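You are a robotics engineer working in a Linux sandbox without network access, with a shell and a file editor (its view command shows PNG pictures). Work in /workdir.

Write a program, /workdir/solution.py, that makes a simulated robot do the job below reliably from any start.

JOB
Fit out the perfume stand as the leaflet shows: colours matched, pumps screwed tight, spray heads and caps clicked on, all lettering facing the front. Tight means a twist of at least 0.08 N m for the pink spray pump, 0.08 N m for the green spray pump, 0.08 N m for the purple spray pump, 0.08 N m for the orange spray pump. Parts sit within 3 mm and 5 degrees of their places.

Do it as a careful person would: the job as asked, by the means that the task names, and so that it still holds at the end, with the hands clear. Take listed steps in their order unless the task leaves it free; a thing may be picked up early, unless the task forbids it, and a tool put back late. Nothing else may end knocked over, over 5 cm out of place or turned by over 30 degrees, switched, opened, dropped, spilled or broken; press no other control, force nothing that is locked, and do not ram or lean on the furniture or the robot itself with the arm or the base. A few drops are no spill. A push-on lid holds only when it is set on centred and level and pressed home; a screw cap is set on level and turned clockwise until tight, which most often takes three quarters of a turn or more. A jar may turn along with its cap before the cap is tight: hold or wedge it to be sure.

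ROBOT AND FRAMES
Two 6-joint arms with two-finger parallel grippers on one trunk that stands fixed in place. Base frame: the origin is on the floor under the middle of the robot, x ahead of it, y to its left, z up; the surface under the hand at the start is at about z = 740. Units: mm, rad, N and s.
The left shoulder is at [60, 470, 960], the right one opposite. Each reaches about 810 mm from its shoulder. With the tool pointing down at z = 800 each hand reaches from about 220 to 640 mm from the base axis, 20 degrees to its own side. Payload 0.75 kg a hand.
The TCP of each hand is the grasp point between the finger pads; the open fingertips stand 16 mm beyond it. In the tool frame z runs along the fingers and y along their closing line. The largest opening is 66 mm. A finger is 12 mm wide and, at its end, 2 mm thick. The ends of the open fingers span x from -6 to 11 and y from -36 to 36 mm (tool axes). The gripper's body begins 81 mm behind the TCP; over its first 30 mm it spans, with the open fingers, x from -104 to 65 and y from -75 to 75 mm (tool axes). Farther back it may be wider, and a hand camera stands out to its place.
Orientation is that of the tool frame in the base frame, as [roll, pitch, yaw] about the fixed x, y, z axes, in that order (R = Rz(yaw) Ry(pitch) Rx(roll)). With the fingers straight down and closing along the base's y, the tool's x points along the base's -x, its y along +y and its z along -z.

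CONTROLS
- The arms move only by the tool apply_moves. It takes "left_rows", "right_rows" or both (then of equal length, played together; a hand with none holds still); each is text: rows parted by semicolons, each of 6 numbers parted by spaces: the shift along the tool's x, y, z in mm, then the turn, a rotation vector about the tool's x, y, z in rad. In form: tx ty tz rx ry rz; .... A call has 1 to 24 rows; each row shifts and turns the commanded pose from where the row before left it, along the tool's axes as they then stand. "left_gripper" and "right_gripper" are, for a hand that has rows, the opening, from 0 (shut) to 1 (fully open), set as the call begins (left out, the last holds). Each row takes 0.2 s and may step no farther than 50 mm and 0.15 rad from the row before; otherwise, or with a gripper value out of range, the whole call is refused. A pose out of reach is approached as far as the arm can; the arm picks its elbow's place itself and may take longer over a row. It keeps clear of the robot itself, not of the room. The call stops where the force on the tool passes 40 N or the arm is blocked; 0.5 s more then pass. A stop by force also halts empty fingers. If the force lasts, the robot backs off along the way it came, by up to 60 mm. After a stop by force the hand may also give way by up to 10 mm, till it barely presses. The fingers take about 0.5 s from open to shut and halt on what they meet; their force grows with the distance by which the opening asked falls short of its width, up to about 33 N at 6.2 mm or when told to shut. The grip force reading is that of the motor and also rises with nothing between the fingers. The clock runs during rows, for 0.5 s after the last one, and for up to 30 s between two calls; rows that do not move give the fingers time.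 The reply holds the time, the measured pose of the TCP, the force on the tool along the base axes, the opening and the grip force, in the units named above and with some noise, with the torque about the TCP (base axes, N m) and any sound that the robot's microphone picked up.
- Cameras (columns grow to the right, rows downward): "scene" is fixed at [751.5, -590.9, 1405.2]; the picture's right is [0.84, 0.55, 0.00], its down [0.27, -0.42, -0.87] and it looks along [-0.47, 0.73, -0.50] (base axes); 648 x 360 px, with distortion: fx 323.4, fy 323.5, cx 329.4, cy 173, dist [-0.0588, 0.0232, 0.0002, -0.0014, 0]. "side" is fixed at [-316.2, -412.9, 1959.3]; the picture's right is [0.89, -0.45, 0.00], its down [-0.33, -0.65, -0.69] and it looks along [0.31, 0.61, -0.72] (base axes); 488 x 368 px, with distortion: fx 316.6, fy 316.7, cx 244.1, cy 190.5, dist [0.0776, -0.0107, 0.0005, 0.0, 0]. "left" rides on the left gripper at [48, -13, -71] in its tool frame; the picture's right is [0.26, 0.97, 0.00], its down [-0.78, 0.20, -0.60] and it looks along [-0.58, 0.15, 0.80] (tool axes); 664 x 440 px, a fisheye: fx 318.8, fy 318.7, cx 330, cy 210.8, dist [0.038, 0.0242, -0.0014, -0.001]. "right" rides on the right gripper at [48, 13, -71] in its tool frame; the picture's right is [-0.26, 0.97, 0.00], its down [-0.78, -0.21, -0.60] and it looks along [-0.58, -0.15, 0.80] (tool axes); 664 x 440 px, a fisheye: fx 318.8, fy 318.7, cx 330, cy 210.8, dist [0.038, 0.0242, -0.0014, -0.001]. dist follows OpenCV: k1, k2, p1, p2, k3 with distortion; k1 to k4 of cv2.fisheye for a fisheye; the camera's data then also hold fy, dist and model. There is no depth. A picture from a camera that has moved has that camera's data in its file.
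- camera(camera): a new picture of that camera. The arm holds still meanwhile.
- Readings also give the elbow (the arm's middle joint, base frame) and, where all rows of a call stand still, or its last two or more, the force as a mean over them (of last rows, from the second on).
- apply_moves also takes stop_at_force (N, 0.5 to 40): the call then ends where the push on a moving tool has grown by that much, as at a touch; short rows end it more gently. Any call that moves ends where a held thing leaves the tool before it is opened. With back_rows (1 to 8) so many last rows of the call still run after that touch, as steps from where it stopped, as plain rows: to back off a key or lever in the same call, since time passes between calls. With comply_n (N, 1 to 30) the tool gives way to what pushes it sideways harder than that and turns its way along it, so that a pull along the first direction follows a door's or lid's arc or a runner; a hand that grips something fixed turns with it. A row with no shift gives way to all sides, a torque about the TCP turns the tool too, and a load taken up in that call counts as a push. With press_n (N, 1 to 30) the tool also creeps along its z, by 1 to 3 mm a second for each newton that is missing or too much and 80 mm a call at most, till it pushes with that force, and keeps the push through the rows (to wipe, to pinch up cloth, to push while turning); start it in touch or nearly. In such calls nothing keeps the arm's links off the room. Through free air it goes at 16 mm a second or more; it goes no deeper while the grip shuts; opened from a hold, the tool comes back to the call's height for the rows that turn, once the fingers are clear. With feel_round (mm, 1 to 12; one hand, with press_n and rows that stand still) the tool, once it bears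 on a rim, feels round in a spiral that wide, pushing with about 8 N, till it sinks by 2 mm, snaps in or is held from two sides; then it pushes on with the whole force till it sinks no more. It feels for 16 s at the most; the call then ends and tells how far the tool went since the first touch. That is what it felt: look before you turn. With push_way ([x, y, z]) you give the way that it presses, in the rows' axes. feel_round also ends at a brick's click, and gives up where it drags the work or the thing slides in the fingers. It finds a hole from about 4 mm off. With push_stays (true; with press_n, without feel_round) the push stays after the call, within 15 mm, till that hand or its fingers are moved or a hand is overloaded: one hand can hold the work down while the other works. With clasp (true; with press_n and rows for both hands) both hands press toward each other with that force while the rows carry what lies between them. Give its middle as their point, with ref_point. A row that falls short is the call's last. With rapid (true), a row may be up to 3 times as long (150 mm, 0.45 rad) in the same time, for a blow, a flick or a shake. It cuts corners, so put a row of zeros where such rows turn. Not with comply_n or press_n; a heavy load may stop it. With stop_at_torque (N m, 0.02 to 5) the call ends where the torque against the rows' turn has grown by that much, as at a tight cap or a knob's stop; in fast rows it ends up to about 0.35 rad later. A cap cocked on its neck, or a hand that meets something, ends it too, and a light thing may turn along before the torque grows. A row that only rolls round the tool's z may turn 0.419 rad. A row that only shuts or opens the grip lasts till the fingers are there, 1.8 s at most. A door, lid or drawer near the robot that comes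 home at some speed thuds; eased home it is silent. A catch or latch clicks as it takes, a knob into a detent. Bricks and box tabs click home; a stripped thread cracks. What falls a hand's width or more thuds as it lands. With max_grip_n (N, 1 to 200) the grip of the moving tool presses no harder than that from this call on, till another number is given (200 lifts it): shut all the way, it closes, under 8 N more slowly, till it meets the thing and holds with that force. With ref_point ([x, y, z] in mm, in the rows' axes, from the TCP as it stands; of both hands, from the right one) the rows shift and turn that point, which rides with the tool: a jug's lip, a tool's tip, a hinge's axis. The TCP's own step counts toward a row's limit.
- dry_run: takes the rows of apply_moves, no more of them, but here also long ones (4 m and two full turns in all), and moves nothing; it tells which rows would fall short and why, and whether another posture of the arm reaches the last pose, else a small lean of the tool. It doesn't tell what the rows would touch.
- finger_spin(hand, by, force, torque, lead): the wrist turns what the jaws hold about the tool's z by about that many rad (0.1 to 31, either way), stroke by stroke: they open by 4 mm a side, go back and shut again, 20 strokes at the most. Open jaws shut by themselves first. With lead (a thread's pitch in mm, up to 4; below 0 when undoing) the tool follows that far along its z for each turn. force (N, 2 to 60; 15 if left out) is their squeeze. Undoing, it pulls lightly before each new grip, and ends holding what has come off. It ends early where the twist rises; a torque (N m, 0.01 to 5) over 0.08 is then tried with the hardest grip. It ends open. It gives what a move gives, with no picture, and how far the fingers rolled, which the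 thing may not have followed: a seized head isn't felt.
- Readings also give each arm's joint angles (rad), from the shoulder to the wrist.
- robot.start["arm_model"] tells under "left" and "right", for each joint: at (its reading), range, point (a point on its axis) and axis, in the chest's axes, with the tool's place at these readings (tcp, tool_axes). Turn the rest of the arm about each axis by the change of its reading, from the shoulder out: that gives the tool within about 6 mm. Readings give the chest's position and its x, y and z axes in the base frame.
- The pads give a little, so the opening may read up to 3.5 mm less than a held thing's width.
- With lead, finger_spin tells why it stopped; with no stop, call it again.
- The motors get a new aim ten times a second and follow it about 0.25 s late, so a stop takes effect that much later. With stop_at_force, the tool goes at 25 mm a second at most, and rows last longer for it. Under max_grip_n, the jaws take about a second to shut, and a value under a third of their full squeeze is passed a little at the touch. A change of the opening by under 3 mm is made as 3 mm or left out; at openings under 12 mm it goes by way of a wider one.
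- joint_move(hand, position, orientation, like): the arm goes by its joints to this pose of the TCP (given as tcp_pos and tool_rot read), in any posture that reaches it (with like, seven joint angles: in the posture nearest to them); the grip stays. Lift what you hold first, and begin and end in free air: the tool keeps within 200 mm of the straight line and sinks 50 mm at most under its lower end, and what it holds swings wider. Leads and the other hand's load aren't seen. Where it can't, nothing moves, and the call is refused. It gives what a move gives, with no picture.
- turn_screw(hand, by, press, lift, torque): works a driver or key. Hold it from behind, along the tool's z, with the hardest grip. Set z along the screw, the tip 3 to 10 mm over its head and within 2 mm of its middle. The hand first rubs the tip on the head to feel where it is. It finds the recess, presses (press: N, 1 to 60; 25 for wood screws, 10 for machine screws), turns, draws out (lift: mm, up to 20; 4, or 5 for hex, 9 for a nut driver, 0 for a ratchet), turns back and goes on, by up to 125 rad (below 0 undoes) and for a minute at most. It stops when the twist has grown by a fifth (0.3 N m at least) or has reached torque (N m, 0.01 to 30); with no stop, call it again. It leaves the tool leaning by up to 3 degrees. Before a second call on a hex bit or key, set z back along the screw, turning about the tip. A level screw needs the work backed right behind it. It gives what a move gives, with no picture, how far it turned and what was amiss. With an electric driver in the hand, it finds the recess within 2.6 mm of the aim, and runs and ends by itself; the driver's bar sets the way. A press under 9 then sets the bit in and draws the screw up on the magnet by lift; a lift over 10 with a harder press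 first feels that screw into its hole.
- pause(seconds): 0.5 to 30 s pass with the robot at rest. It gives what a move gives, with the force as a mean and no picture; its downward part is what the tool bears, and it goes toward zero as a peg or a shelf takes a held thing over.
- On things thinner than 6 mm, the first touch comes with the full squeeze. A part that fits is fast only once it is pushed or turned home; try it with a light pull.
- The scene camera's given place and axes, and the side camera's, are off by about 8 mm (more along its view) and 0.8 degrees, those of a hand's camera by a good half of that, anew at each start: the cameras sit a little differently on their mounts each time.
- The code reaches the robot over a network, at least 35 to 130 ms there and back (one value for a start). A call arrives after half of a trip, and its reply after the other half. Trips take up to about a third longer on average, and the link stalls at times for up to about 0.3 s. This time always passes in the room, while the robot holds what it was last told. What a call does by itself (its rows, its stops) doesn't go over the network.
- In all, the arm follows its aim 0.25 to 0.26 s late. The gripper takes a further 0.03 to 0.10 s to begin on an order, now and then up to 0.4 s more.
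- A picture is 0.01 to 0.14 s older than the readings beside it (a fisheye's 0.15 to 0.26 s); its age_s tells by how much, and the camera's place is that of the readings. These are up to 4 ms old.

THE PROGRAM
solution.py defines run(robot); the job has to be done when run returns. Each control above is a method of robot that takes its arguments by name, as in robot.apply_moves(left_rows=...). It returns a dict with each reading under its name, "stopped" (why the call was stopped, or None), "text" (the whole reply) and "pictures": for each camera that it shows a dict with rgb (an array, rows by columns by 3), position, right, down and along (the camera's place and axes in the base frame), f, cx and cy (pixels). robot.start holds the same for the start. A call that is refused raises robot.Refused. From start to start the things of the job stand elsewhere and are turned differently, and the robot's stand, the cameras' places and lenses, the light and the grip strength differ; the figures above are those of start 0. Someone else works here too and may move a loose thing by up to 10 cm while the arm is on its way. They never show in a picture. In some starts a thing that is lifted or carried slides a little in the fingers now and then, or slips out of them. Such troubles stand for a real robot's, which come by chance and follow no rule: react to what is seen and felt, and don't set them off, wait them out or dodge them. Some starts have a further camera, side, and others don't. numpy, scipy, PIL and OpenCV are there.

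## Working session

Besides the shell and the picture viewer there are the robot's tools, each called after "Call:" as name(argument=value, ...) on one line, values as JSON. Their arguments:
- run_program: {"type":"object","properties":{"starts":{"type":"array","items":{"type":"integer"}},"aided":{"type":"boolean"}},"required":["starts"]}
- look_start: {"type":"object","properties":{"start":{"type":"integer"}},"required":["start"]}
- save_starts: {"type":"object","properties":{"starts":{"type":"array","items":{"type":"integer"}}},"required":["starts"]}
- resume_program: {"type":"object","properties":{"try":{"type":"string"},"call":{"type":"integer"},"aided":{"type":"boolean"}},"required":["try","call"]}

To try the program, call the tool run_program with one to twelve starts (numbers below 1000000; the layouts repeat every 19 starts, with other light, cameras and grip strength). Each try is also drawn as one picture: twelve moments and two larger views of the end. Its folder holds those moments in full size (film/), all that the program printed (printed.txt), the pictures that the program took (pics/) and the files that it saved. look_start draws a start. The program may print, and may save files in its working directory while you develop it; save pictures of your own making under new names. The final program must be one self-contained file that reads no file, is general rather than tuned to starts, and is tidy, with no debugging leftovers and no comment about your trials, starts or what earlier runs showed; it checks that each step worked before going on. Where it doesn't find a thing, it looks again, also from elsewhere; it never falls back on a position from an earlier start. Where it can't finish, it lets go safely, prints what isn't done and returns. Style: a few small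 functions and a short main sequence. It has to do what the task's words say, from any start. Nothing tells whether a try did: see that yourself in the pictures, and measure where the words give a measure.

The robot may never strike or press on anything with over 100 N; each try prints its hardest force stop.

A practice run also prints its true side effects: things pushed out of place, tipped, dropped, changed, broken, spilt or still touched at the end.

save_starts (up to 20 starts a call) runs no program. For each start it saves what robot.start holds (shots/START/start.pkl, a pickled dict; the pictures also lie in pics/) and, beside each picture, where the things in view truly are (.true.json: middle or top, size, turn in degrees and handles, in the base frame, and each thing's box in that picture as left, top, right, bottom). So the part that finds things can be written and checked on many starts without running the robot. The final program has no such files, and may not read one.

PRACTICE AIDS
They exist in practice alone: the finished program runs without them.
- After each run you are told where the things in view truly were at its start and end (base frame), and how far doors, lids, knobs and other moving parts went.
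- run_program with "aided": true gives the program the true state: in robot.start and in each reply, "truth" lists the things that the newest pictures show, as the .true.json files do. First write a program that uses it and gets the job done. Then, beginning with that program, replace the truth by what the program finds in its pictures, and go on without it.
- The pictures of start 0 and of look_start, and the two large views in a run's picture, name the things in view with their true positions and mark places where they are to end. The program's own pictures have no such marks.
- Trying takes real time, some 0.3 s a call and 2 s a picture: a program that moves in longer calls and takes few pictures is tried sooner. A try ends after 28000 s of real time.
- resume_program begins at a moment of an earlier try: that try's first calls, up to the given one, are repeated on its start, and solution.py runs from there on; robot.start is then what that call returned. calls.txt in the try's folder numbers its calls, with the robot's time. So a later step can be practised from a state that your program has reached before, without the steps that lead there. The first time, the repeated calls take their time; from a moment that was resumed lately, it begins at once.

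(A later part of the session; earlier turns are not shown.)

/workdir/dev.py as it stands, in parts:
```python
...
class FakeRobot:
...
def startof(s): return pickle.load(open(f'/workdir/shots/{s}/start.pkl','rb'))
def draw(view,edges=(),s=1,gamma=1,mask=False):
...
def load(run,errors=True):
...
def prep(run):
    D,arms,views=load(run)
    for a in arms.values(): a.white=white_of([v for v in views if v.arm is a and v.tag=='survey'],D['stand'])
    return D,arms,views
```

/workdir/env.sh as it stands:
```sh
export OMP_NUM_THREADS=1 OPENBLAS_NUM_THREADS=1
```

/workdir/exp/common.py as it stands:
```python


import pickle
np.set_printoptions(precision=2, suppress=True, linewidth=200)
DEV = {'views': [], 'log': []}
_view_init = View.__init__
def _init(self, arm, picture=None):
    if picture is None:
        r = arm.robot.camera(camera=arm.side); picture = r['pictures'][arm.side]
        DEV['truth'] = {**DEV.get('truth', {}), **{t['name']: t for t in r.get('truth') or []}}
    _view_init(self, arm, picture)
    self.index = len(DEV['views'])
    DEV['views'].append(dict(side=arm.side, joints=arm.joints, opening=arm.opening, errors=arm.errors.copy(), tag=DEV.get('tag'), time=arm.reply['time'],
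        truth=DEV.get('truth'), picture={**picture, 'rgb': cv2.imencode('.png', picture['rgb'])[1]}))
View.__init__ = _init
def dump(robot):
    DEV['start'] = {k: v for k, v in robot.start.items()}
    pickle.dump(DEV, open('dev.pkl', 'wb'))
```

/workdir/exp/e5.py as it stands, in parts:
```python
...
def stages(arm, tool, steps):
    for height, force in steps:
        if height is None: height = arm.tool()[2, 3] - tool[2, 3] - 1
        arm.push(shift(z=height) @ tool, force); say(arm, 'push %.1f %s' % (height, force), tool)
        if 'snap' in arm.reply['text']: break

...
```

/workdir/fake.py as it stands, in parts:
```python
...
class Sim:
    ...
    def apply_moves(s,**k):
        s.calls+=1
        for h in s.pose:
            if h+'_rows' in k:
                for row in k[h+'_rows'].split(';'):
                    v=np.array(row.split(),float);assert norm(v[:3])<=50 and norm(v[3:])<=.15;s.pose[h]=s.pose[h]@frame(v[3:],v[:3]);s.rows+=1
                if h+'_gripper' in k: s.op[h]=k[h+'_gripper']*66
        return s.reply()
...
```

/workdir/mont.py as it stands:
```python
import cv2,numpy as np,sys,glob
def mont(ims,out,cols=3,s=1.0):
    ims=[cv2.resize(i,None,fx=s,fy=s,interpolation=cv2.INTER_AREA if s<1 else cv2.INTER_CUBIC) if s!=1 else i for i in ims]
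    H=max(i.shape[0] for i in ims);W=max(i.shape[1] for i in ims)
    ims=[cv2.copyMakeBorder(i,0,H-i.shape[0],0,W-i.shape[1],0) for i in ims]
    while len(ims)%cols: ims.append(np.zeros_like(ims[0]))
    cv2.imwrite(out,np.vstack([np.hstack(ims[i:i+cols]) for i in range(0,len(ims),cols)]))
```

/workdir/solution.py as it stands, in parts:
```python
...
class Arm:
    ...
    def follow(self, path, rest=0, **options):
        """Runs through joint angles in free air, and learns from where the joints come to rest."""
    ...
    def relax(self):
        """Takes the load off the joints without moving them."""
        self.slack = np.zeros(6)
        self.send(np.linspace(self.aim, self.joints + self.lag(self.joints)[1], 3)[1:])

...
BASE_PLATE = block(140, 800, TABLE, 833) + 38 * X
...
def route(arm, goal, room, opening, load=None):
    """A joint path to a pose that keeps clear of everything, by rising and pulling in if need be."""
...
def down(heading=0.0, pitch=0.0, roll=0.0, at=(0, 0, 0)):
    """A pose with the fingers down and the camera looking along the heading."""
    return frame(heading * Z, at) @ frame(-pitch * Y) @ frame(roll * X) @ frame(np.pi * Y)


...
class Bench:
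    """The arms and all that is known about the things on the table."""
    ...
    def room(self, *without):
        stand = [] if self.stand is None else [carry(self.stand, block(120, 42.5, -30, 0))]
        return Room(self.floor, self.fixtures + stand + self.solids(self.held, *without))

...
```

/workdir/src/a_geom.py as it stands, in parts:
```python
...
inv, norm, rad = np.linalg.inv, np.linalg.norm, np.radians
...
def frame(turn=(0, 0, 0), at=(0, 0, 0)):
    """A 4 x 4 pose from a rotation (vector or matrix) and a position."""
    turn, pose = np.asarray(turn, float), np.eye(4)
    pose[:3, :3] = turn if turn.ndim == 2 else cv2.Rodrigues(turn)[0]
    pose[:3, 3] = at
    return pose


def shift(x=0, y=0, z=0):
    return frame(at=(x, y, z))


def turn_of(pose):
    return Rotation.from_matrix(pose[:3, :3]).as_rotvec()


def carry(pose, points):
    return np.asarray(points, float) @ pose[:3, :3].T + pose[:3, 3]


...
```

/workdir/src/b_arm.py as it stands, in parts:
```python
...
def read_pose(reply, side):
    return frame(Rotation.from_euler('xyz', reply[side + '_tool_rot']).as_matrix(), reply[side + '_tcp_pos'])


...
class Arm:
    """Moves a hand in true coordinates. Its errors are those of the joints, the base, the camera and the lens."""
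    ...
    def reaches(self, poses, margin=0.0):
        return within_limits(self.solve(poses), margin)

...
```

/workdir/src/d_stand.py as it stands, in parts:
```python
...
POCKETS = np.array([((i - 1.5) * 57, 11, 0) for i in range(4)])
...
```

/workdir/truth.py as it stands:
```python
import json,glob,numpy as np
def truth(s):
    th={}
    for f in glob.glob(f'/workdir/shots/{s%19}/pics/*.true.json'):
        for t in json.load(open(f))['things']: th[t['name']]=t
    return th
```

```bash
cd /workdir && . env.sh; cat > t15.py <<'E'
from dev import *
f=lambda a:np.array2string(np.array(a),formatter={'float':'{:5.1f}'.format})
D=pickle.load(open(f'runs/014_start{sys.argv[1]}/dev.pkl','rb'))
for j,x,q,T,r in D['log'][:int(sys.argv[2])]:
    side='left' if T[1,3]>=0 and 0 else None
    if side is None: side=min(('left','right'),key=lambda h:norm(np.array(r[h+'_tcp_pos'])-T[:3,3]))
    qr=np.array(r[side+'_joint angles'])
    if x is None: q0,T0,qr0=q,T,qr;print('joint',j+1,side,f(q),r[side+'_tool_rot'],r[side+'_tcp_pos'],qr);continue
    print('%5.1f'%(x*1000),f(1000*(q-q0)),f(1000*(qr-qr0)),f(T[:3,3]-T0[:3,3]))
E
timeout 100 python t15.py 1 90
```

```text
joint 5 left [ -0.8   0.5   1.4   0.0   1.2  -0.3] [3.14, 0.002, 2.642] [401.2, 121.0, 877.8] [ 0.8   0.55  0.    1.38 -0.    1.21  0.3 ]
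  4.5 [  0.1   0.4  -0.3  -0.0  -0.1   0.1] [  0.0   0.0   0.0   0.0   0.0  -2.0   0.0] [  0.1  -0.0  -0.1]
  7.5 [ -0.2   0.6  -1.4   0.5   6.2  -1.4] [  0.0   0.0   0.0   0.0   0.0   3.0   0.0] [ -0.6   0.6   0.1]
 10.5 [ -1.0   0.4  -1.4   2.5   7.0  -2.9] [  0.0  -2.0   0.0   0.0   0.0   3.0   0.0] [ -0.7   0.7   0.2]
 13.5 [ -1.4   1.0  -2.0   2.6  13.3  -3.2] [  0.0  -2.0   0.0   0.0   0.0   8.0   0.0] [ -1.6   1.4   0.1]
 16.5 [ -1.4   0.4  -1.4   2.6  13.3  -3.2] [  0.0  -2.0   0.0   2.0   0.0   8.0   0.0] [ -1.7   1.5   0.2]
 19.5 [ -0.7   0.2  -1.4   1.5  20.4  -2.1] [  0.0  -2.0   0.0   2.0   0.0  17.0   0.0] [ -2.6   2.6   0.3]
 10.5 [ -0.6   0.1  -1.5  -0.0  15.1  -1.6] [  0.0  -2.0   0.0   0.0   1.0  12.0  -2.0] [ -2.0   1.6   0.4]
  7.5 [  1.2   0.1  -2.3  -2.0  15.2   0.9] [ -2.0  -2.0   0.0   0.0   1.0  10.0  -3.0] [ -1.5   1.8   0.6]
  4.5 [  1.1  -0.7  -1.6  -1.4  13.4   0.6] [ -2.0  -2.0   0.0   0.0   1.0  10.0  -3.0] [ -1.3   1.7   0.8]
  1.5 [  1.2  -0.3  -2.0   1.1   5.8  -0.2] [ -2.0  -2.0   0.0   0.0   0.0   3.0  -2.0] [  0.2   0.9   0.7]
 -1.5 [  0.9  -0.8  -1.5   1.4   4.8  -0.6] [ -2.0  -2.0   0.0   0.0   0.0   3.0  -2.0] [  0.2   0.8   0.8]
 -4.5 [  0.8  -0.3  -3.0   1.4   5.8  -0.7] [ -2.0  -2.0   0.0   0.0   0.0   3.0  -2.0] [  0.3   0.6   1.0]
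 -7.5 [  1.3  -1.2  -2.2   1.6  -1.4  -0.3] [ -2.0  -2.0   0.0  -2.0  -2.0  -4.0  -2.0] [  1.4  -0.1   1.2]
 -3.0 [  0.8  -2.6  -0.5  -1.0  -1.4  -0.8] [ -2.0  -2.0   0.0  -2.0   1.0  -2.0  -2.0] [  0.6  -0.3   1.4]
joint 4 left [ -0.8   0.5   1.4   0.0   1.2  -0.3] [-3.141, 0.006, 2.644] [401.8, 120.7, 879.2] [ 0.8   0.55  0.    1.38 -0.    1.21  0.3 ]
  4.0 [ -0.2   0.7  -1.9   0.1   4.4   1.8] [  0.0  -2.0   0.0   0.0   0.0   4.0   0.0] [ -0.3   0.2   0.2]
  7.0 [  0.0   0.9  -2.6   0.7   3.0   6.8] [  0.0  -2.0   0.0   0.0   0.0   0.0  -5.0] [  0.2   0.0   0.3]
 10.0 [  0.0   0.7  -2.2  10.9  -0.6   4.1] [  0.0  -2.0   0.0   0.0 -10.0  -2.0  -5.0] [  2.0   0.9   0.3]
 13.0 [  0.5   0.3   2.0  10.9  -4.5   4.5] [  0.0  -2.0   0.0   6.0 -10.0  -5.0  -3.0] [  1.8   1.4  -0.7]
 16.0 [  0.5  -0.0   2.9  10.9  -5.1   4.5] [  0.0  -2.0   0.0   6.0 -10.0  -5.0  -3.0] [  1.7   1.5  -0.8]
 19.0 [  2.0   0.7   2.4  10.0  -2.4   5.3] [  0.0  -2.0   0.0   6.0 -10.0  -5.0  -3.0] [  1.8   2.2  -1.0]
 11.0 [  1.0  -0.2   3.9  12.7  -4.4   3.3] [  0.0  -2.0   0.0   6.0 -10.0  -5.0  -3.0] [  1.8   2.2  -1.0]
  8.0 [ -0.8   0.4   1.8  12.7  -2.8   1.6] [  2.0  -2.0   0.0   6.0 -10.0  -5.0  -1.0] [  1.4   1.4  -0.7]
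  5.0 [ -1.1  -0.0   2.2   7.4   3.1   1.2] [  2.0  -2.0   0.0   6.0  -5.0   0.0  -1.0] [ -0.3   1.5  -0.6]
  2.0 [ -1.0  -0.6   0.8   3.6   3.0   2.7] [  2.0  -2.0   0.0   4.0  -1.0   2.0  -1.0] [ -0.4   0.7   0.1]
 -1.0 [ -0.5  -0.7   0.5   1.6   2.8   2.0] [  2.0  -2.0   0.0   2.0  -1.0   2.0  -1.0] [ -0.4   0.5   0.2]
 -4.0 [ -0.5  -0.8   0.3   1.6   3.0   2.0] [  2.0  -2.0   0.0   2.0  -1.0   2.0  -1.0] [ -0.4   0.5   0.3]
 -7.0 [ -0.9  -0.0  -1.4  -1.4   2.1   2.6] [  2.0  -2.0   0.0   2.0   2.0   0.0  -1.0] [ -0.5  -0.5   0.4]
 -3.0 [ -0.8   0.7  -2.6  -1.4   2.6   2.7] [  2.0  -4.0   0.0   2.0   2.0  -2.0  -1.0] [ -0.3  -0.6   0.4]
joint 6 left [ -0.8   0.5   1.4  -0.0   1.2  -0.3] [-3.14, 0.005, 2.641] [401.5, 120.1, 879.6] [0.8  0.55 0.   1.38 0.   1.2  0.3 ]
  4.0 [  0.3  -0.7   1.5   0.6  -2.8   0.1] [ -2.0   0.0   0.0   0.0   0.0  -1.0  -2.0] [  0.3   0.1  -0.1]
  7.0 [  1.1  -2.0   4.1  -0.9  -6.6   5.4] [ -2.0   0.0   0.0   2.0   0.0  -3.0  -6.0] [  0.4   0.1  -0.2]
 10.0 [  0.8  -1.4   2.8   0.6  -3.3   6.6] [ -2.0   0.0   0.0   2.0   0.0  -1.0  -7.0] [  0.3   0.4  -0.1]
 13.0 [  0.6  -1.3   2.2   0.6  -2.9   6.4] [ -2.0   0.0   0.0   0.0   0.0  -1.0  -7.0] [  0.3   0.3  -0.0]
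 16.0 [  0.9  -1.9   2.9   0.6  -2.9   7.7] [ -2.0   0.0   0.0   0.0   0.0   0.0 -11.0] [  0.3   0.5   0.1]
 19.0 [  0.8  -1.8   2.4   0.6  -2.5   7.6] [ -2.0   0.0   0.0   0.0   0.0   0.0 -11.0] [  0.3   0.4   0.2]
 11.0 [  0.7  -1.6   1.8   0.6  -2.1   9.5] [ -2.0   0.0   0.0   0.0   0.0   0.0 -11.0] [  0.3   0.3   0.3]
  8.0 [  0.0  -1.6   1.4   2.6  -1.1   8.1] [ -2.0   0.0   0.0   0.0  -2.0   2.0 -11.0] [  0.3   0.4   0.4]
  5.0 [  0.6  -1.6   0.2   2.6  -0.0   8.7] [ -2.0   0.0   0.0  -2.0  -2.0   2.0 -11.0] [  0.6   0.5   0.7]
  2.0 [  1.6  -2.0   0.3  -2.4   2.1   9.5] [ -2.0   0.0   0.0  -2.0   3.0   6.0 -11.0] [  0.0   0.5   0.9]
 -1.0 [  1.8  -1.9  -0.2  -2.4   2.5   9.6] [ -2.0   0.0   0.0  -2.0   3.0   6.0 -11.0] [  0.1   0.5   1.0]
 -4.0 [  1.8  -2.4   1.4  -0.5  -4.3   2.0] [ -2.0   0.0   0.0  -2.0   2.0  -1.0  -4.0] [  1.0   0.1   0.8]
 -7.0 [  1.8  -3.3   2.9  -0.1  -6.0  -6.2] [ -2.0   0.0   0.0  -2.0   0.0  -1.0   5.0] [  1.0   0.2   0.8]
 -3.0 [  1.7  -2.5   1.6  -0.7  -3.4  -6.0] [ -2.0   0.0   0.0  -2.0   0.0   0.0   5.0] [  0.8   0.2   0.8]
joint 1 left [ -0.8   0.5   1.4  -0.0   1.2  -0.3] [-3.138, 0.009, 2.649] [402.3, 120.3, 880.4] [0.8  0.55 0.   1.38 0.   1.2  0.3 ]
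  3.0 [  0.1   0.1  -0.5  -0.0   0.4   0.1] [  0.0   0.0   0.0   0.0   0.0   0.0   0.0] [  0.1  -0.0   0.1]
  6.0 [  3.5   0.8  -1.7  -0.0   0.9   1.5] [ -4.0   0.0   0.0   0.0   0.0   0.0   0.0] [  1.4   1.0   0.1]
  9.0 [  5.5  -0.3  -0.2  -0.0   0.5   3.5] [ -5.0   0.0   0.0   0.0   0.0   0.0  -2.0] [  1.9   1.9   0.2]
 12.0 [  8.0   0.4  -1.4  -0.1   1.0   6.0] [ -9.0   0.0   0.0   0.0   0.0   0.0  -5.0] [  2.9   2.6   0.2]
 15.0 [ 10.2   0.7  -2.7   2.0   2.6   2.5] [-11.0   0.0   0.0   0.0   0.0   0.0  -4.0] [  4.0   3.6   0.4]
 18.0 [ 15.0  -0.2  -1.8   2.0   2.6   3.3] [-16.0   0.0   0.0   0.0   0.0   0.0  -4.0] [  5.5   5.4   0.6]
 12.0 [ 13.5  -0.2  -1.8   2.0   2.6   1.8] [-14.0   0.0   0.0   0.0   0.0   0.0  -2.0] [  5.0   4.9   0.6]
  9.0 [ 10.3   1.0  -2.9   1.7   3.4   2.7] [-11.0   0.0   0.0   0.0   0.0   2.0  -2.0] [  3.9   3.7   0.3]
  6.0 [  8.9   0.7  -3.3   1.7   4.2   2.3] [ -9.0   0.0   0.0   0.0   0.0   2.0  -2.0] [  3.4   3.2   0.6]
  3.0 [  4.9   0.2  -2.8   2.0   3.2   2.1] [ -5.0   0.0   0.0   0.0  -2.0   2.0  -2.0] [  2.1   1.8   0.7]
  0.0 [  0.5   0.5  -2.6   2.0   2.7   0.8] [  0.0   0.0   0.0   0.0  -2.0   2.0   0.0] [  0.6   0.3   0.5]
 -3.0 [ -3.5  -0.4  -2.5   2.0   3.5   0.8] [  3.0   0.0   0.0   0.0  -2.0   2.0  -2.0] [ -0.9  -1.0   0.9]
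 -6.0 [ -5.7  -0.4  -1.9   2.0   2.8  -0.4] [  5.0   0.0   0.0   0.0  -2.0   2.0   0.0] [ -1.7  -1.7   0.7]
 -3.0 [ -5.8  -0.6  -1.5   2.0   2.7  -0.6] [  5.0   0.0   0.0   0.0  -2.0   2.0   0.0] [ -1.8  -1.7   0.7]
joint 2 left [ -0.8   0.5   1.4   0.0   1.2  -0.3] [-3.14, 0.009, 2.643] [400.5, 118.6, 881.1] [ 0.8   0.55  0.    1.38 -0.    1.21  0.3 ]
 19.8 [ -0.3   1.7   0.7   2.2  -1.7  -1.1] [  0.0   2.0   0.0   0.0   0.0  -2.0   0.0] [  0.2   0.2  -1.0]
 22.8 [ -0.0   5.1  -0.3   1.6  -2.2  -0.6] [  0.0   4.0   0.0   0.0   0.0  -3.0   0.0] [  0.3   0.1  -2.4]
 25.8 [ -0.1   8.7   2.0   1.0  -3.0  -0.5] [  0.0   7.0   0.0   2.0   0.0  -3.0   0.0] [ -0.4   0.6  -4.8]
 28.8 [ -0.1  13.9   0.7   0.8   0.3  -0.4] [  0.0  13.0   0.0   2.0   0.0   0.0   0.0] [ -0.9   1.1  -7.0]
 31.8 [  0.4  14.4   1.7   1.2  -2.1  -0.0] [  0.0  14.0   0.0   2.0   0.0  -3.0   0.0] [ -0.6   1.2  -7.5]
 34.8 [  0.4  15.8   2.1   0.4  -8.3   1.3] [  0.0  16.0   0.0   2.0   0.0  -9.0   0.0] [  0.0   0.4  -8.3]
 -4.8 [ -0.4  15.8   3.1  -1.6  -6.8   0.1] [  0.0  16.0   0.0   2.0   4.0  -5.0   0.0] [ -1.0   0.3  -8.6]
 -7.8 [  0.0  15.0   1.7  -1.6  -4.6   0.6] [  0.0  14.0   0.0   2.0   4.0  -5.0   0.0] [ -0.8   0.4  -7.8]
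-10.8 [ -0.5  13.1   2.1  -1.2  -0.9  -0.0] [  0.0  13.0   0.0   2.0   4.0   0.0   0.0] [ -1.4   0.8  -7.0]
-13.8 [ -0.3   6.4   2.5  -2.2  -2.1   0.5] [  0.0   6.0   0.0   2.0   4.0  -2.0   0.0] [ -1.0   0.2  -3.8]
-16.8 [  0.4   1.7   4.1  -4.1  -7.1   0.9] [  0.0   2.0   0.0   4.0   4.0  -5.0   0.0] [ -0.4  -0.4  -2.0]
-19.8 [  0.1   1.5   3.5  -3.3  -1.7   0.3] [  0.0   2.0   0.0   4.0   4.0  -2.0   0.0] [ -1.0   0.2  -1.7]
-22.8 [  0.5   1.9   1.6  -1.3   0.3   1.9] [  0.0   0.0   0.0   4.0   2.0  -2.0   0.0] [ -0.5   0.5  -1.4]
 -3.0 [  0.4   1.5   2.7  -4.4  -4.5   1.0] [  0.0   0.0   0.0   4.0   5.0  -7.0   0.0] [ -0.5  -0.4  -1.5]
joint 3 left [ -0.8   0.5   1.4  -0.0   1.2  -0.3] [-3.136, 0.008, 2.644] [400.0, 118.2, 879.6] [0.8  0.55 0.   1.39 0.   1.2  0.3 ]
  8.0 [ -0.2  -0.9   8.4   1.1  -4.0  -0.6] [  0.0   0.0   0.0   7.0  -1.0  -2.0   0.0] [ -1.1   1.3  -1.9]
 11.0 [ -0.6  -1.1   9.3   2.8  -3.2   0.4] [  0.0   0.0   0.0   9.0  -1.0  -2.0   0.0] [ -1.3   1.7  -2.1]
 14.0 [  0.1  -2.2  14.5   3.2  -5.1  -1.0] [  0.0   0.0   0.0  12.0  -3.0  -2.0   0.0] [ -1.8   2.8  -3.0]
 17.0 [  0.8  -0.8  15.0   4.2  -2.5  -0.8] [ -2.0  -1.0   0.0  15.0  -3.0  -2.0   0.0] [ -2.0   3.7  -3.8]
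 20.0 [  1.5  -0.9  16.8   3.2  -1.4   0.4] [ -2.0  -1.0   0.0  17.0  -3.0   0.0   0.0] [ -2.4   4.4  -4.3]
 23.0 [  1.0  -1.3  17.9   5.2  -1.5  -0.9] [ -2.0  -1.0   0.0  17.0  -5.0   0.0   0.0] [ -2.5   4.7  -4.4]
  7.0 [  0.6  -1.8  11.7   2.2   4.4  -0.2] [ -2.0  -1.0   0.0  10.0  -1.0   7.0   0.0] [ -2.5   3.6  -2.4]
  4.0 [  1.8  -1.4   3.0   0.9   9.1   1.4] [ -2.0  -1.0   0.0   3.0  -1.0  11.0  -2.0] [ -1.1   2.6  -0.2]
  1.0 [  1.4  -0.5   0.9   2.9  11.0   0.3] [ -2.0  -1.0   0.0   2.0  -3.0  11.0  -2.0] [ -0.8   2.6  -0.0]
 -2.0 [  0.7  -1.5   1.9   6.0   2.4   0.6] [ -2.0  -1.0   0.0   2.0  -5.0   5.0  -2.0] [  0.4   1.7   0.2]
 -5.0 [  0.7  -1.3   0.8   6.0   3.3   0.6] [ -2.0  -1.0   0.0   2.0  -5.0   5.0  -2.0] [  0.5   1.6   0.4]
 -8.0 [  1.1  -2.3  -2.8   3.0   2.8   2.0] [ -2.0  -1.0   0.0  -4.0  -3.0   5.0  -2.0] [  1.1   0.4   1.9]
-11.0 [  1.4  -1.5 -12.2   2.9   8.3   2.4] [ -2.0  -1.0   0.0 -12.0  -1.0   9.0  -4.0] [  2.4  -0.7   4.2]
 -3.0 [  2.3  -2.6 -10.3   3.1   3.4   2.3] [ -2.0  -1.0   0.0 -12.0  -3.0   7.0  -4.0] [  3.1  -0.7   4.2]
```

```bash
cd /workdir && . env.sh; cat > exp/e8.py <<'E'
def run(robot):
    bench=Bench(robot);bench.floor[:]=748;bench.fixtures=[BASE_PLATE]
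    def go(tag,rows,**o):
        r=robot.apply_moves(left_rows=rows,right_rows=rows,**o);DEV['log'].append((tag,rows,{k:v for k,v in r.items() if k not in('pictures','truth')}))
    try:
        for arm in bench.arms:
            arm.follow(route(arm,down(-.5*arm.sign,0,0,(420,200*arm.sign,1050)),bench.room(),66))
        go('pre','0 0 8 0 0 0;0 0 8 0 0 0;0 0 8 0 0 0')
        for tag,rows,o in (('1mm','0 0 1 0 0 0',{}),('1mm+rz','0 0 1 0 0 0.0001',{}),('1mm+rx','0 0 1 0.0001 0 0',{}),('4x.25',';'.join(['0 0 .25 0 0 0']*4),{}),('3mm','0 0 3 0 0 0',{}),
            ('.3mm','0 0 .3 0 0 0',{}),('1mm rest','0 0 1 0 0 0;0 0 0 0 0 0;0 0 0 0 0 0',{}),('1mm stop','0 0 1 0 0 0',{'stop_at_force':40}),('1+.01','0 0 1 0 0 0;0 0 .01 0 0 0',{}),('roll','0 0 0 0 0 .05',{}),('1mm+rz3','0 0 1 0 0 0.003',{}),('20x.05',';'.join(['0 0 .05 0 0 0']*10),{})):
            for i in range(13): go(tag,rows,**o)
    finally: dump(robot)
E
cat src/*.py exp/common.py exp/e8.py > solution.py
```

```text
(no output)
```

Call:
run_program(starts=[1,5], aided=true)

```text
start 1: the program ran to its end; ended at 167 s after 159 calls; force stops 0; side effects: none; picture: runs/015_start1/film.png
truly, at the start (base frame, mm): tester stand middle [416.0, 142.0, 755.0], turned -108.0 degrees; pink perfume bottle middle [561.0, 455.0, 775.0], turned 112.0 degrees; green perfume bottle middle [415.0, 447.0, 783.0], turned -123.0 degrees; purple perfume bottle middle [453.0, 357.0, 783.0], turned -132.0 degrees; orange perfume bottle middle [346.0, 313.0, 783.0], turned -26.0 degrees; name plate middle [277.0, 388.0, 760.0], turned -95.0 degrees; pink spray pump middle [440.0, -88.0, 791.0], turned -90.0 degrees; pink spray head middle [300.0, -178.0, 755.0], turned -90.0 degrees; pink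 perfume cap middle [365.0, -133.0, 767.0], turned -90.0 degrees; green spray pump middle [440.0, -178.0, 791.0], turned -90.0 degrees; green spray head middle [300.0, -43.0, 755.0], turned -90.0 degrees; green perfume cap middle [365.0, -88.0, 767.0], turned -90.0 degrees; purple spray pump middle [440.0, -43.0, 791.0], turned -90.0 degrees; purple spray head middle [300.0, -132.0, 755.0], turned -90.0 degrees; purple perfume cap middle [365.0, -178.0, 767.0], turned -90.0 degrees; orange spray pump middle [440.0, -133.0, 791.0], turned -90.0 degrees
truly, at the end (base frame, mm): tester stand middle [416.0, 142.0, 755.0], turned -108.0 degrees; pink perfume bottle middle [561.0, 455.0, 775.0], turned 112.0 degrees; green perfume bottle middle [415.0, 447.0, 783.0], turned -123.0 degrees; purple perfume bottle middle [453.0, 357.0, 783.0], turned -132.0 degrees; orange perfume bottle middle [346.0, 313.0, 783.0], turned -26.0 degrees; name plate middle [277.0, 388.0, 760.0], turned -95.0 degrees; pink spray pump middle [440.0, -88.0, 791.0], turned -90.0 degrees; pink spray head middle [300.0, -178.0, 755.0], turned -90.0 degrees; pink perfume cap middle [365.0, -133.0, 767.0], turned -90.0 degrees; green spray pump middle [440.0, -178.0, 791.0], turned -90.0 degrees; green spray head middle [300.0, -43.0, 755.0], turned -90.0 degrees; green perfume cap middle [365.0, -88.0, 767.0], turned -90.0 degrees; purple spray pump middle [440.0, -43.0, 791.0], turned -90.0 degrees; purple spray head middle [300.0, -132.0, 755.0], turned -90.0 degrees; purple perfume cap middle [365.0, -178.0, 767.0], turned -90.0 degrees; orange spray pump middle [440.0, -133.0, 791.0], turned -90.0 degrees

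start 5: the program ran to its end; ended at 173 s after 159 calls; force stops 0; side effects: none; picture: runs/015_start5/film.png
truly, at the start (base frame, mm): tester stand middle [367.0, 44.0, 755.0], turned -95.0 degrees; pink perfume bottle middle [490.0, 370.0, 756.0], turned 100.0 degrees; green perfume bottle middle [280.0, 343.0, 783.0], turned -80.0 degrees; purple perfume bottle middle [425.0, 235.0, 783.0], turned 143.0 degrees; orange perfume bottle middle [278.0, 187.0, 756.0], turned -24.0 degrees; name plate middle [236.0, 309.0, 760.0], turned -91.0 degrees; pink spray pump middle [384.0, -175.0, 791.0], turned -88.0 degrees; pink spray head middle [236.0, -276.0, 755.0], turned -38.0 degrees; pink perfume cap middle [310.0, -222.0, 767.0], turned -88.0 degrees; green spray pump middle [387.0, -265.0, 791.0], turned -88.0 degrees; green spray head middle [243.0, -134.0, 755.0], turned -88.0 degrees; green perfume cap middle [309.0, -177.0, 767.0], turned -88.0 degrees; purple spray pump middle [383.0, -130.0, 791.0], turned -88.0 degrees; purple spray head middle [245.0, -224.0, 755.0], turned -88.0 degrees; purple perfume cap middle [312.0, -267.0, 767.0], turned -88.0 degrees; orange spray pump middle [385.0, -220.0, 791.0], turned -88.0 degrees
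truly, at the end (base frame, mm): tester stand middle [367.0, 44.0, 755.0], turned -95.0 degrees; pink perfume bottle middle [490.0, 370.0, 756.0], turned 100.0 degrees; green perfume bottle middle [280.0, 343.0, 783.0], turned -80.0 degrees; purple perfume bottle middle [425.0, 235.0, 783.0], turned 143.0 degrees; orange perfume bottle middle [278.0, 187.0, 756.0], turned -24.0 degrees; name plate middle [236.0, 309.0, 760.0], turned -91.0 degrees; pink spray pump middle [384.0, -175.0, 791.0], turned -88.0 degrees; pink spray head middle [236.0, -276.0, 755.0], turned -38.0 degrees; pink perfume cap middle [310.0, -222.0, 767.0], turned -88.0 degrees; green spray pump middle [387.0, -265.0, 791.0], turned -88.0 degrees; green spray head middle [243.0, -134.0, 755.0], turned -88.0 degrees; green perfume cap middle [309.0, -177.0, 767.0], turned -88.0 degrees; purple spray pump middle [383.0, -130.0, 791.0], turned -88.0 degrees; purple spray head middle [245.0, -224.0, 755.0], turned -88.0 degrees; purple perfume cap middle [312.0, -267.0, 767.0], turned -88.0 degrees; orange spray pump middle [385.0, -220.0, 791.0], turned -88.0 degrees
```

```bash
cd /workdir && . env.sh; cat > t15.py <<'E'
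from dev import *
f=lambda a:np.array2string(np.array(a),formatter={'float':'{:5.2f}'.format})
R=collections.defaultdict(list)
for s in (1,5):
  L=pickle.load(open(f'runs/015_start{s}/dev.pkl','rb'))['log']
  for h in('left','right'):
    for tag in dict.fromkeys(l[0] for l in L[1:]):
        rs=[l[2] for l in L if l[0]==tag][1:]
        P=np.array([read_pose(r,h) for r in rs]);v=np.c_[P[:,:3,3],1000*np.unwrap(np.array([turn_of(p@inv(P[0])) for p in P]),axis=0),1000*np.array([r[h+'_joint angles'] for r in rs])]
        A=np.c_[np.ones(len(v)),np.arange(len(v))];res=v-A@np.linalg.lstsq(A,v,rcond=None)[0]
        R[tag].append(res)
for tag,res in R.items():
    a=np.vstack(res);ac=(a[1:]*a[:-1]).mean(0)/(a.var(0)+1e-9)
    print('%-9s'%tag,f(a.std(0)[:3]),f(a.std(0)[3:6]),f(a.std(0)[6:]),f(ac[:3]))
E
timeout 100 python t15.py
```

```text
1mm       [ 0.21  0.17  0.59] [ 0.82  0.91  0.31] [ 0.29  0.40  0.00  2.09  0.14  1.40  0.45] [ 0.13  0.19  0.15]
1mm+rz    [ 0.24  0.20  0.55] [ 0.73  1.21  0.12] [ 0.24  0.48  0.00  1.99  0.24  1.34  0.00] [ 0.41  0.39  0.30]
1mm+rx    [ 0.26  0.18  0.51] [ 0.79  1.23  0.38] [ 0.23  0.52  0.00  1.98  0.00  1.27  0.00] [ 0.41  0.35  0.27]
4x.25     [ 0.16  0.13  0.34] [ 0.61  0.82  0.26] [ 0.33  0.36  0.00  1.15  0.00  1.26  0.00] [ 0.26  0.10  0.07]
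3mm       [ 0.39  0.26  0.61] [ 0.89  1.30  0.26] [ 0.00  2.05  0.00  2.48  0.00  1.39  0.00] [ 0.10  0.24  0.37]
.3mm      [ 0.16  0.13  0.26] [ 0.60  0.88  0.12] [ 0.28  0.77  0.00  0.63  0.00  1.09  0.00] [ 0.40  0.25  0.27]
1mm rest  [ 0.28  0.21  0.37] [ 0.68  0.81  0.51] [ 0.27  0.82  0.00  1.64  0.29  1.37  0.00] [ 0.29  0.26 -0.02]
1mm stop  [ 0.24  0.21  0.33] [ 0.77  0.82  0.13] [ 0.29  1.11  0.00  1.57  0.00  1.21  0.00] [ 0.45  0.33 -0.01]
1+.01     [ 0.31  0.22  0.35] [ 1.02  0.95  0.27] [ 0.00  1.04  0.00  1.43  0.00  1.41  0.37] [ 0.39  0.39  0.24]
roll      [ 0.25  0.25  0.12] [ 1.39  1.23  2.37] [ 0.39  0.63  0.00  0.67  0.77  1.78  2.36] [ 0.14  0.09  0.53]
1mm+rz3   [ 0.35  0.25  0.59] [ 1.57  2.21  2.15] [ 0.24  1.57  0.00  1.22  0.63  2.28  2.31] [ 0.17  0.17  0.40]
20x.05    [ 0.20  0.15  0.38] [ 0.79  1.03  0.34] [ 0.29  1.01  0.00  0.72  0.25  1.40  0.37] [ 0.04 -0.02  0.25]
```

```bash
cd /workdir && . env.sh; cat > exp/e8.py <<'E'
def run(robot):
    bench=Bench(robot);bench.floor[:]=748;bench.fixtures=[BASE_PLATE]
    def go(tag,steps,**o):
        rows=';'.join('%.6f 0 0 0 %.7f 0'%(.1998*t,t/1000) for t in steps)
        r=robot.apply_moves(left_rows=rows,right_rows=rows,**o);DEV['log'].append((tag,rows,{k:v for k,v in r.items() if k not in('pictures','truth')}))
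    try:
        for arm in bench.arms:
            arm.follow(route(arm,down(-np.arctan2(270,360)*arm.sign,.15,0,(420,200*arm.sign,950)),bench.room(),66));arm.relax()
        go('pre',[5,5])
        for tag,steps in (('1x3',[3]),('10x.3',[.3]*10),('3x1',[1]*3),('taper',[1.5,.8,.4,.2,.1]),('3+tiny',[3,.01]),('5x.6',[.6]*5),('1x1',[1]),('taper2',[6,3,1.5,.5]),('1x10',[10])):
            for i in range(12): go(tag,steps)
    finally: dump(robot)
E
cat src/*.py exp/common.py exp/e8.py > solution.py; sed -i 's/015_/016_/' t15.py
```

```text
(no output)
```

Call:
run_program(starts=[1,5], aided=true)

```text
start 1: the program ran to its end; ended at 147 s after 113 calls; force stops 0; side effects: none; picture: runs/016_start1/film.png
truly, at the start (base frame, mm): tester stand middle [416.0, 142.0, 755.0], turned -108.0 degrees; pink perfume bottle middle [561.0, 455.0, 775.0], turned 112.0 degrees; green perfume bottle middle [415.0, 447.0, 783.0], turned -123.0 degrees; purple perfume bottle middle [453.0, 357.0, 783.0], turned -132.0 degrees; orange perfume bottle middle [346.0, 313.0, 783.0], turned -26.0 degrees; name plate middle [277.0, 388.0, 760.0], turned -95.0 degrees; pink spray pump middle [440.0, -88.0, 791.0], turned -90.0 degrees; pink spray head middle [300.0, -178.0, 755.0], turned -90.0 degrees; pink perfume cap middle [365.0, -133.0, 767.0], turned -90.0 degrees; green spray pump middle [440.0, -178.0, 791.0], turned -90.0 degrees; green spray head middle [300.0, -43.0, 755.0], turned -90.0 degrees; green perfume cap middle [365.0, -88.0, 767.0], turned -90.0 degrees; purple spray pump middle [440.0, -43.0, 791.0], turned -90.0 degrees; purple spray head middle [300.0, -132.0, 755.0], turned -90.0 degrees; purple perfume cap middle [365.0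, -178.0, 767.0], turned -90.0 degrees; orange spray pump middle [440.0, -133.0, 791.0], turned -90.0 degrees
truly, at the end (base frame, mm): tester stand middle [416.0, 142.0, 755.0], turned -108.0 degrees; pink perfume bottle middle [561.0, 455.0, 775.0], turned 112.0 degrees; green perfume bottle middle [415.0, 447.0, 783.0], turned -123.0 degrees; purple perfume bottle middle [453.0, 357.0, 783.0], turned -132.0 degrees; orange perfume bottle middle [346.0, 313.0, 783.0], turned -26.0 degrees; name plate middle [277.0, 388.0, 760.0], turned -95.0 degrees; pink spray pump middle [440.0, -88.0, 791.0], turned -90.0 degrees; pink spray head middle [300.0, -178.0, 755.0], turned -90.0 degrees; pink perfume cap middle [365.0, -133.0, 767.0], turned -90.0 degrees; green spray pump middle [440.0, -178.0, 791.0], turned -90.0 degrees; green spray head middle [300.0, -43.0, 755.0], turned -90.0 degrees; green perfume cap middle [365.0, -88.0, 767.0], turned -90.0 degrees; purple spray pump middle [440.0, -43.0, 791.0], turned -90.0 degrees; purple spray head middle [300.0, -132.0, 755.0], turned -90.0 degrees; purple perfume cap middle [365.0, -178.0, 767.0], turned -90.0 degrees; orange spray pump middle [440.0, -133.0, 791.0], turned -90.0 degrees

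start 5: the program ran to its end; ended at 152 s after 113 calls; force stops 0; side effects: none; picture: runs/016_start5/film.png
truly, at the start (base frame, mm): tester stand middle [367.0, 44.0, 755.0], turned -95.0 degrees; pink perfume bottle middle [490.0, 370.0, 756.0], turned 100.0 degrees; green perfume bottle middle [280.0, 343.0, 783.0], turned -80.0 degrees; purple perfume bottle middle [425.0, 235.0, 783.0], turned 143.0 degrees; orange perfume bottle middle [278.0, 187.0, 756.0], turned -24.0 degrees; name plate middle [236.0, 309.0, 760.0], turned -91.0 degrees; pink spray pump middle [384.0, -175.0, 791.0], turned -88.0 degrees; pink spray head middle [236.0, -276.0, 755.0], turned -38.0 degrees; pink perfume cap middle [310.0, -222.0, 767.0], turned -88.0 degrees; green spray pump middle [387.0, -265.0, 791.0], turned -88.0 degrees; green spray head middle [243.0, -134.0, 755.0], turned -88.0 degrees; green perfume cap middle [309.0, -177.0, 767.0], turned -88.0 degrees; purple spray pump middle [383.0, -130.0, 791.0], turned -88.0 degrees; purple spray head middle [245.0, -224.0, 755.0], turned -88.0 degrees; purple perfume cap middle [312.0, -267.0, 767.0], turned -88.0 degrees; orange spray pump middle [385.0, -220.0, 791.0], turned -88.0 degrees
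truly, at the end (base frame, mm): tester stand middle [367.0, 44.0, 755.0], turned -95.0 degrees; pink perfume bottle middle [490.0, 370.0, 756.0], turned 100.0 degrees; green perfume bottle middle [280.0, 343.0, 783.0], turned -80.0 degrees; purple perfume bottle middle [425.0, 235.0, 783.0], turned 143.0 degrees; orange perfume bottle middle [278.0, 187.0, 756.0], turned -24.0 degrees; name plate middle [236.0, 309.0, 760.0], turned -91.0 degrees; pink spray pump middle [384.0, -175.0, 791.0], turned -88.0 degrees; pink spray head middle [236.0, -276.0, 755.0], turned -38.0 degrees; pink perfume cap middle [310.0, -222.0, 767.0], turned -88.0 degrees; green spray pump middle [387.0, -265.0, 791.0], turned -88.0 degrees; green spray head middle [243.0, -134.0, 755.0], turned -88.0 degrees; green perfume cap middle [309.0, -177.0, 767.0], turned -88.0 degrees; purple spray pump middle [383.0, -130.0, 791.0], turned -88.0 degrees; purple spray head middle [245.0, -224.0, 755.0], turned -88.0 degrees; purple perfume cap middle [312.0, -267.0, 767.0], turned -88.0 degrees; orange spray pump middle [385.0, -220.0, 791.0], turned -88.0 degrees
```

```bash
cd /workdir && . env.sh; timeout 100 python t15.py
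```

```text
1x3       [ 0.46  0.39  0.10] [ 1.94  2.42  0.55] [ 0.37  0.49  0.00  0.45  0.36  2.83  0.67] [ 0.05 -0.02  0.12]
10x.3     [ 0.36  0.30  0.36] [ 1.44  2.10  0.69] [ 0.48  0.55  0.00  1.29  0.91  2.78  0.68] [-0.20 -0.26  0.00]
3x1       [ 0.48  0.32  0.15] [ 1.73  2.44  0.87] [ 0.00  0.54  0.00  0.53  0.77  2.66  0.59] [-0.16 -0.20  0.41]
taper     [ 0.36  0.28  0.12] [ 1.69  1.85  0.57] [ 0.25  0.42  0.00  0.44  1.04  2.30  1.01] [-0.14 -0.15  0.20]
3+tiny    [ 0.41  0.32  0.14] [ 1.75  1.92  0.67] [ 0.26  0.00  0.00  0.61  1.01  2.41  0.31] [ 0.08 -0.10  0.55]
5x.6      [ 0.40  0.30  0.09] [ 1.46  2.22  0.74] [ 0.48  0.25  0.00  0.68  0.80  2.52  0.77] [ 0.12 -0.08  0.23]
1x1       [ 0.39  0.30  0.14] [ 1.48  1.93  0.12] [ 0.00  0.00  0.00  0.79  0.00  2.42  0.00] [ 0.30  0.40  0.39]
taper2    [ 0.46  0.39  0.19] [ 1.83  2.42  0.38] [ 0.29  0.25  0.00  0.43  0.89  3.04  0.39] [-0.18 -0.09  0.34]
1x10      [ 0.33  0.24  0.19] [ 1.27  1.59  0.77] [ 0.26  0.00  0.00  0.33  0.43  1.96  0.62] [-0.39 -0.37 -0.06]
```

```bash
cd /workdir && . env.sh
cat > t16.py <<'E'
from dev import *
for n in range(19):
    st=startof(n);arms=[Arm(FakeRobot(st),h) for h in('left','right')];tr=truth(n)['tester stand']
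    S=frame(rad(tr['yaw'])*Z,(*tr['centre'][:2],770));out=[]
    for p in carry(S,POCKETS+50*Z):
        a=min(arms,key=lambda a:norm((p-a.shoulder)[:2]));b=np.arctan2(*(p-a.shoulder)[1::-1])
        lean=next(l for l in range(60) if a.reaches(np.array([down(b,rad(l),0,p+z*Z)@shift(z=-10) for z in(0,25)]),0.0).all())
        out.append('%s %3d %2d'%(a.side[0],norm((p-a.shoulder)[:2]),lean))
    print(n,np.round(tr['centre'][:2]),tr['yaw'],out,[a.shoulder.round() for a in arms][0])
E
timeout 100 python t16.py
```

```text
0 [395.  93.] 110.0 ['l 581  0', 'l 527  0', 'l 473  0', 'l 421  0'] [ 60. 470. 960.]
1 [416. 142.] -108.0 ['l 465  0', 'l 483  0', 'l 506  0', 'l 534  0'] [ 60. 470. 960.]
2 [498.  53.] 85.0 ['r 607  3', 'l 614  5', 'l 578  0', 'l 546  0'] [ 60. 470. 960.]
3 [323.  -9.] -113.0 ['l 507  0', 'l 538  0', 'r 503  0', 'r 447  0'] [ 60. 470. 960.]
4 [320. -74.] -90.0 ['l 532  0', 'r 503  0', 'r 456  0', 'r 412  0'] [ 60. 470. 960.]
5 [367.  44.] -95.0 ['l 471  0', 'l 511  0', 'l 553  0', 'r 528  0'] [ 60. 470. 960.]
6 [353. -57.] -86.0 ['l 532  0', 'r 535  0', 'r 492  0', 'r 451  0'] [ 60. 470. 960.]
7 [413.  46.] -83.0 ['l 489  0', 'l 534  0', 'l 581  0', 'r 571  0'] [ 60. 470. 960.]
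8 [427.  81.] -74.0 ['l 466  0', 'l 515  0', 'l 565  0', 'l 616  6'] [ 60. 470. 960.]
9 [475.  56.] -98.0 ['l 548  0', 'l 578  0', 'l 612  5', 'r 603  2'] [ 60. 470. 960.]
10 [316.  55.] -140.0 ['l 493  0', 'l 495  0', 'l 503  0', 'r 502  0'] [ 60. 470. 960.]
11 [452.  92.] 102.0 ['l 611  4', 'l 562  0', 'l 514  0', 'l 469  0'] [ 60. 470. 960.]
12 [408. -43.] -103.0 ['l 574  0', 'r 581  0', 'r 530  0', 'r 481  0'] [ 60. 470. 960.]
13 [413.  92.] -92.0 ['l 469  0', 'l 505  0', 'l 545  0', 'l 587  0'] [ 60. 470. 960.]
14 [456. -10.] -79.0 ['l 554  0', 'l 602  2', 'r 598  1', 'r 567  0'] [ 60. 470. 960.]
15 [512. 140.] -105.0 ['l 545  0', 'l 560  0', 'l 580  0', 'l 605  3'] [ 60. 470. 960.]
16 [308.  -8.] -116.0 ['l 502  0', 'l 531  0', 'r 496  0', 'r 439  0'] [ 60. 470. 960.]
17 [318.  84.] -101.0 ['l 416  0', 'l 452  0', 'l 492  0', 'r 531  0'] [ 60. 470. 960.]
18 [344. -81.] 159.0 ['r 500  0', 'r 479  0', 'r 464  0', 'r 455  0'] [ 60. 470. 960.]
```

```bash
cd /workdir && . env.sh; cat mont.py truth.py; cat > t17.py <<'E'
from dev import *
D,arms,views=prep('010_start'+sys.argv[1])
ims=[cv2.resize(draw(v)[::-1,::-1],None,fx=.75,fy=.75,interpolation=cv2.INTER_AREA) for v in views[:12]]
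cv2.imwrite('v/a.png',np.vstack([np.hstack(ims[i:i+3]) for i in range(0,12,3)]))
E
timeout 100 python t17.py 28
```

```text
import cv2,numpy as np,sys,glob
def mont(ims,out,cols=3,s=1.0):
    ims=[cv2.resize(i,None,fx=s,fy=s,interpolation=cv2.INTER_AREA if s<1 else cv2.INTER_CUBIC) if s!=1 else i for i in ims]
    H=max(i.shape[0] for i in ims);W=max(i.shape[1] for i in ims)
    ims=[cv2.copyMakeBorder(i,0,H-i.shape[0],0,W-i.shape[1],0) for i in ims]
    while len(ims)%cols: ims.append(np.zeros_like(ims[0]))
    cv2.imwrite(out,np.vstack([np.hstack(ims[i:i+cols]) for i in range(0,len(ims),cols)]))
import json,glob,numpy as np
def truth(s):
    th={}
    for f in glob.glob(f'/workdir/shots/{s%19}/pics/*.true.json'):
        for t in json.load(open(f))['things']: th[t['name']]=t
    return th
```

View /workdir/v/a.png

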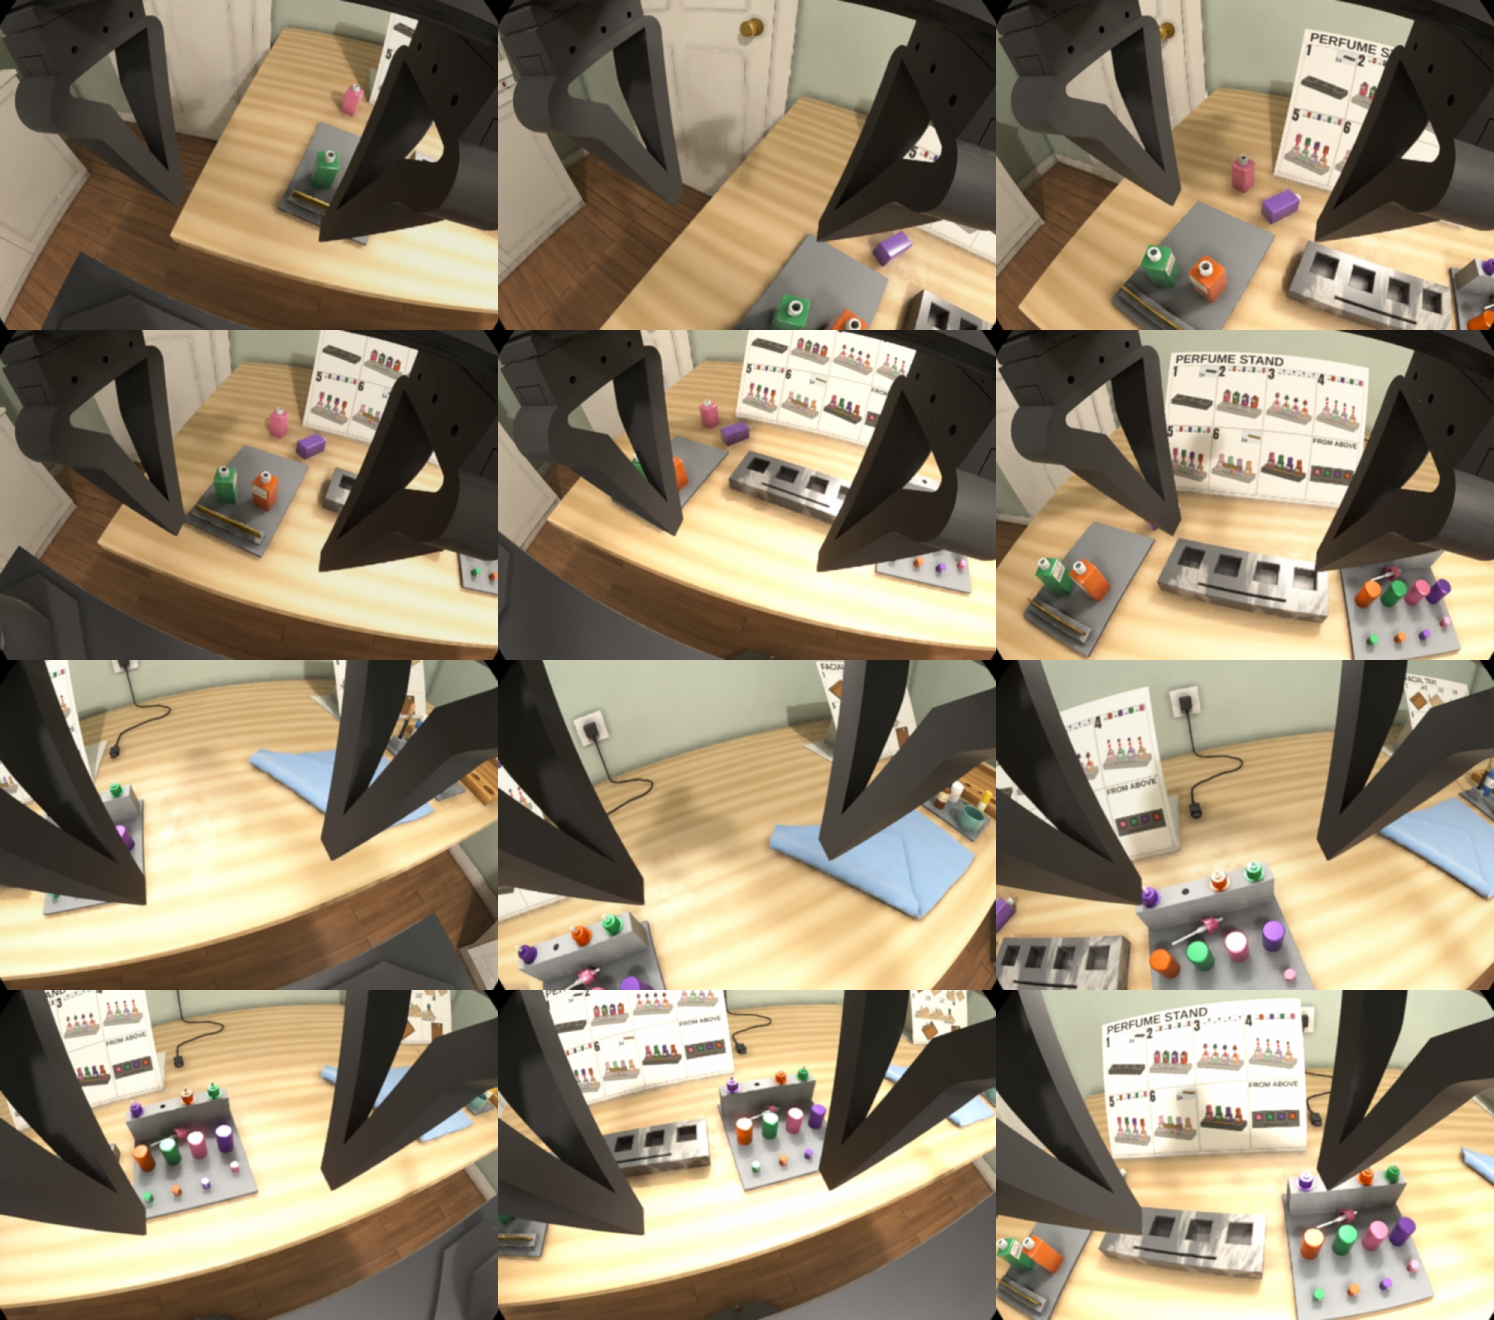

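```bash
cd /workdir && . env.sh; cat > t17.py <<'E'
from dev import *
D,arms,views=prep('010_start28')
out=[]
for i in (5,11):
    im=cv2.imdecode(D['views'][i]['picture']['rgb'],1)[::-1,::-1,::-1]
    out.append(cv2.resize(im[10:240,135+(i==5)*80:415+(i==5)*80],None,fx=3,fy=3,interpolation=cv2.INTER_LANCZOS4))
cv2.imwrite('v/a.png',np.hstack(out))
E
timeout 100 python t17.py; ls v | head -50
```

```text
004_start3.png
004_start4.png
a.png
b.png
h0.png
h1.png
h2.png
h3.png
sc0.png
sc1.png
```

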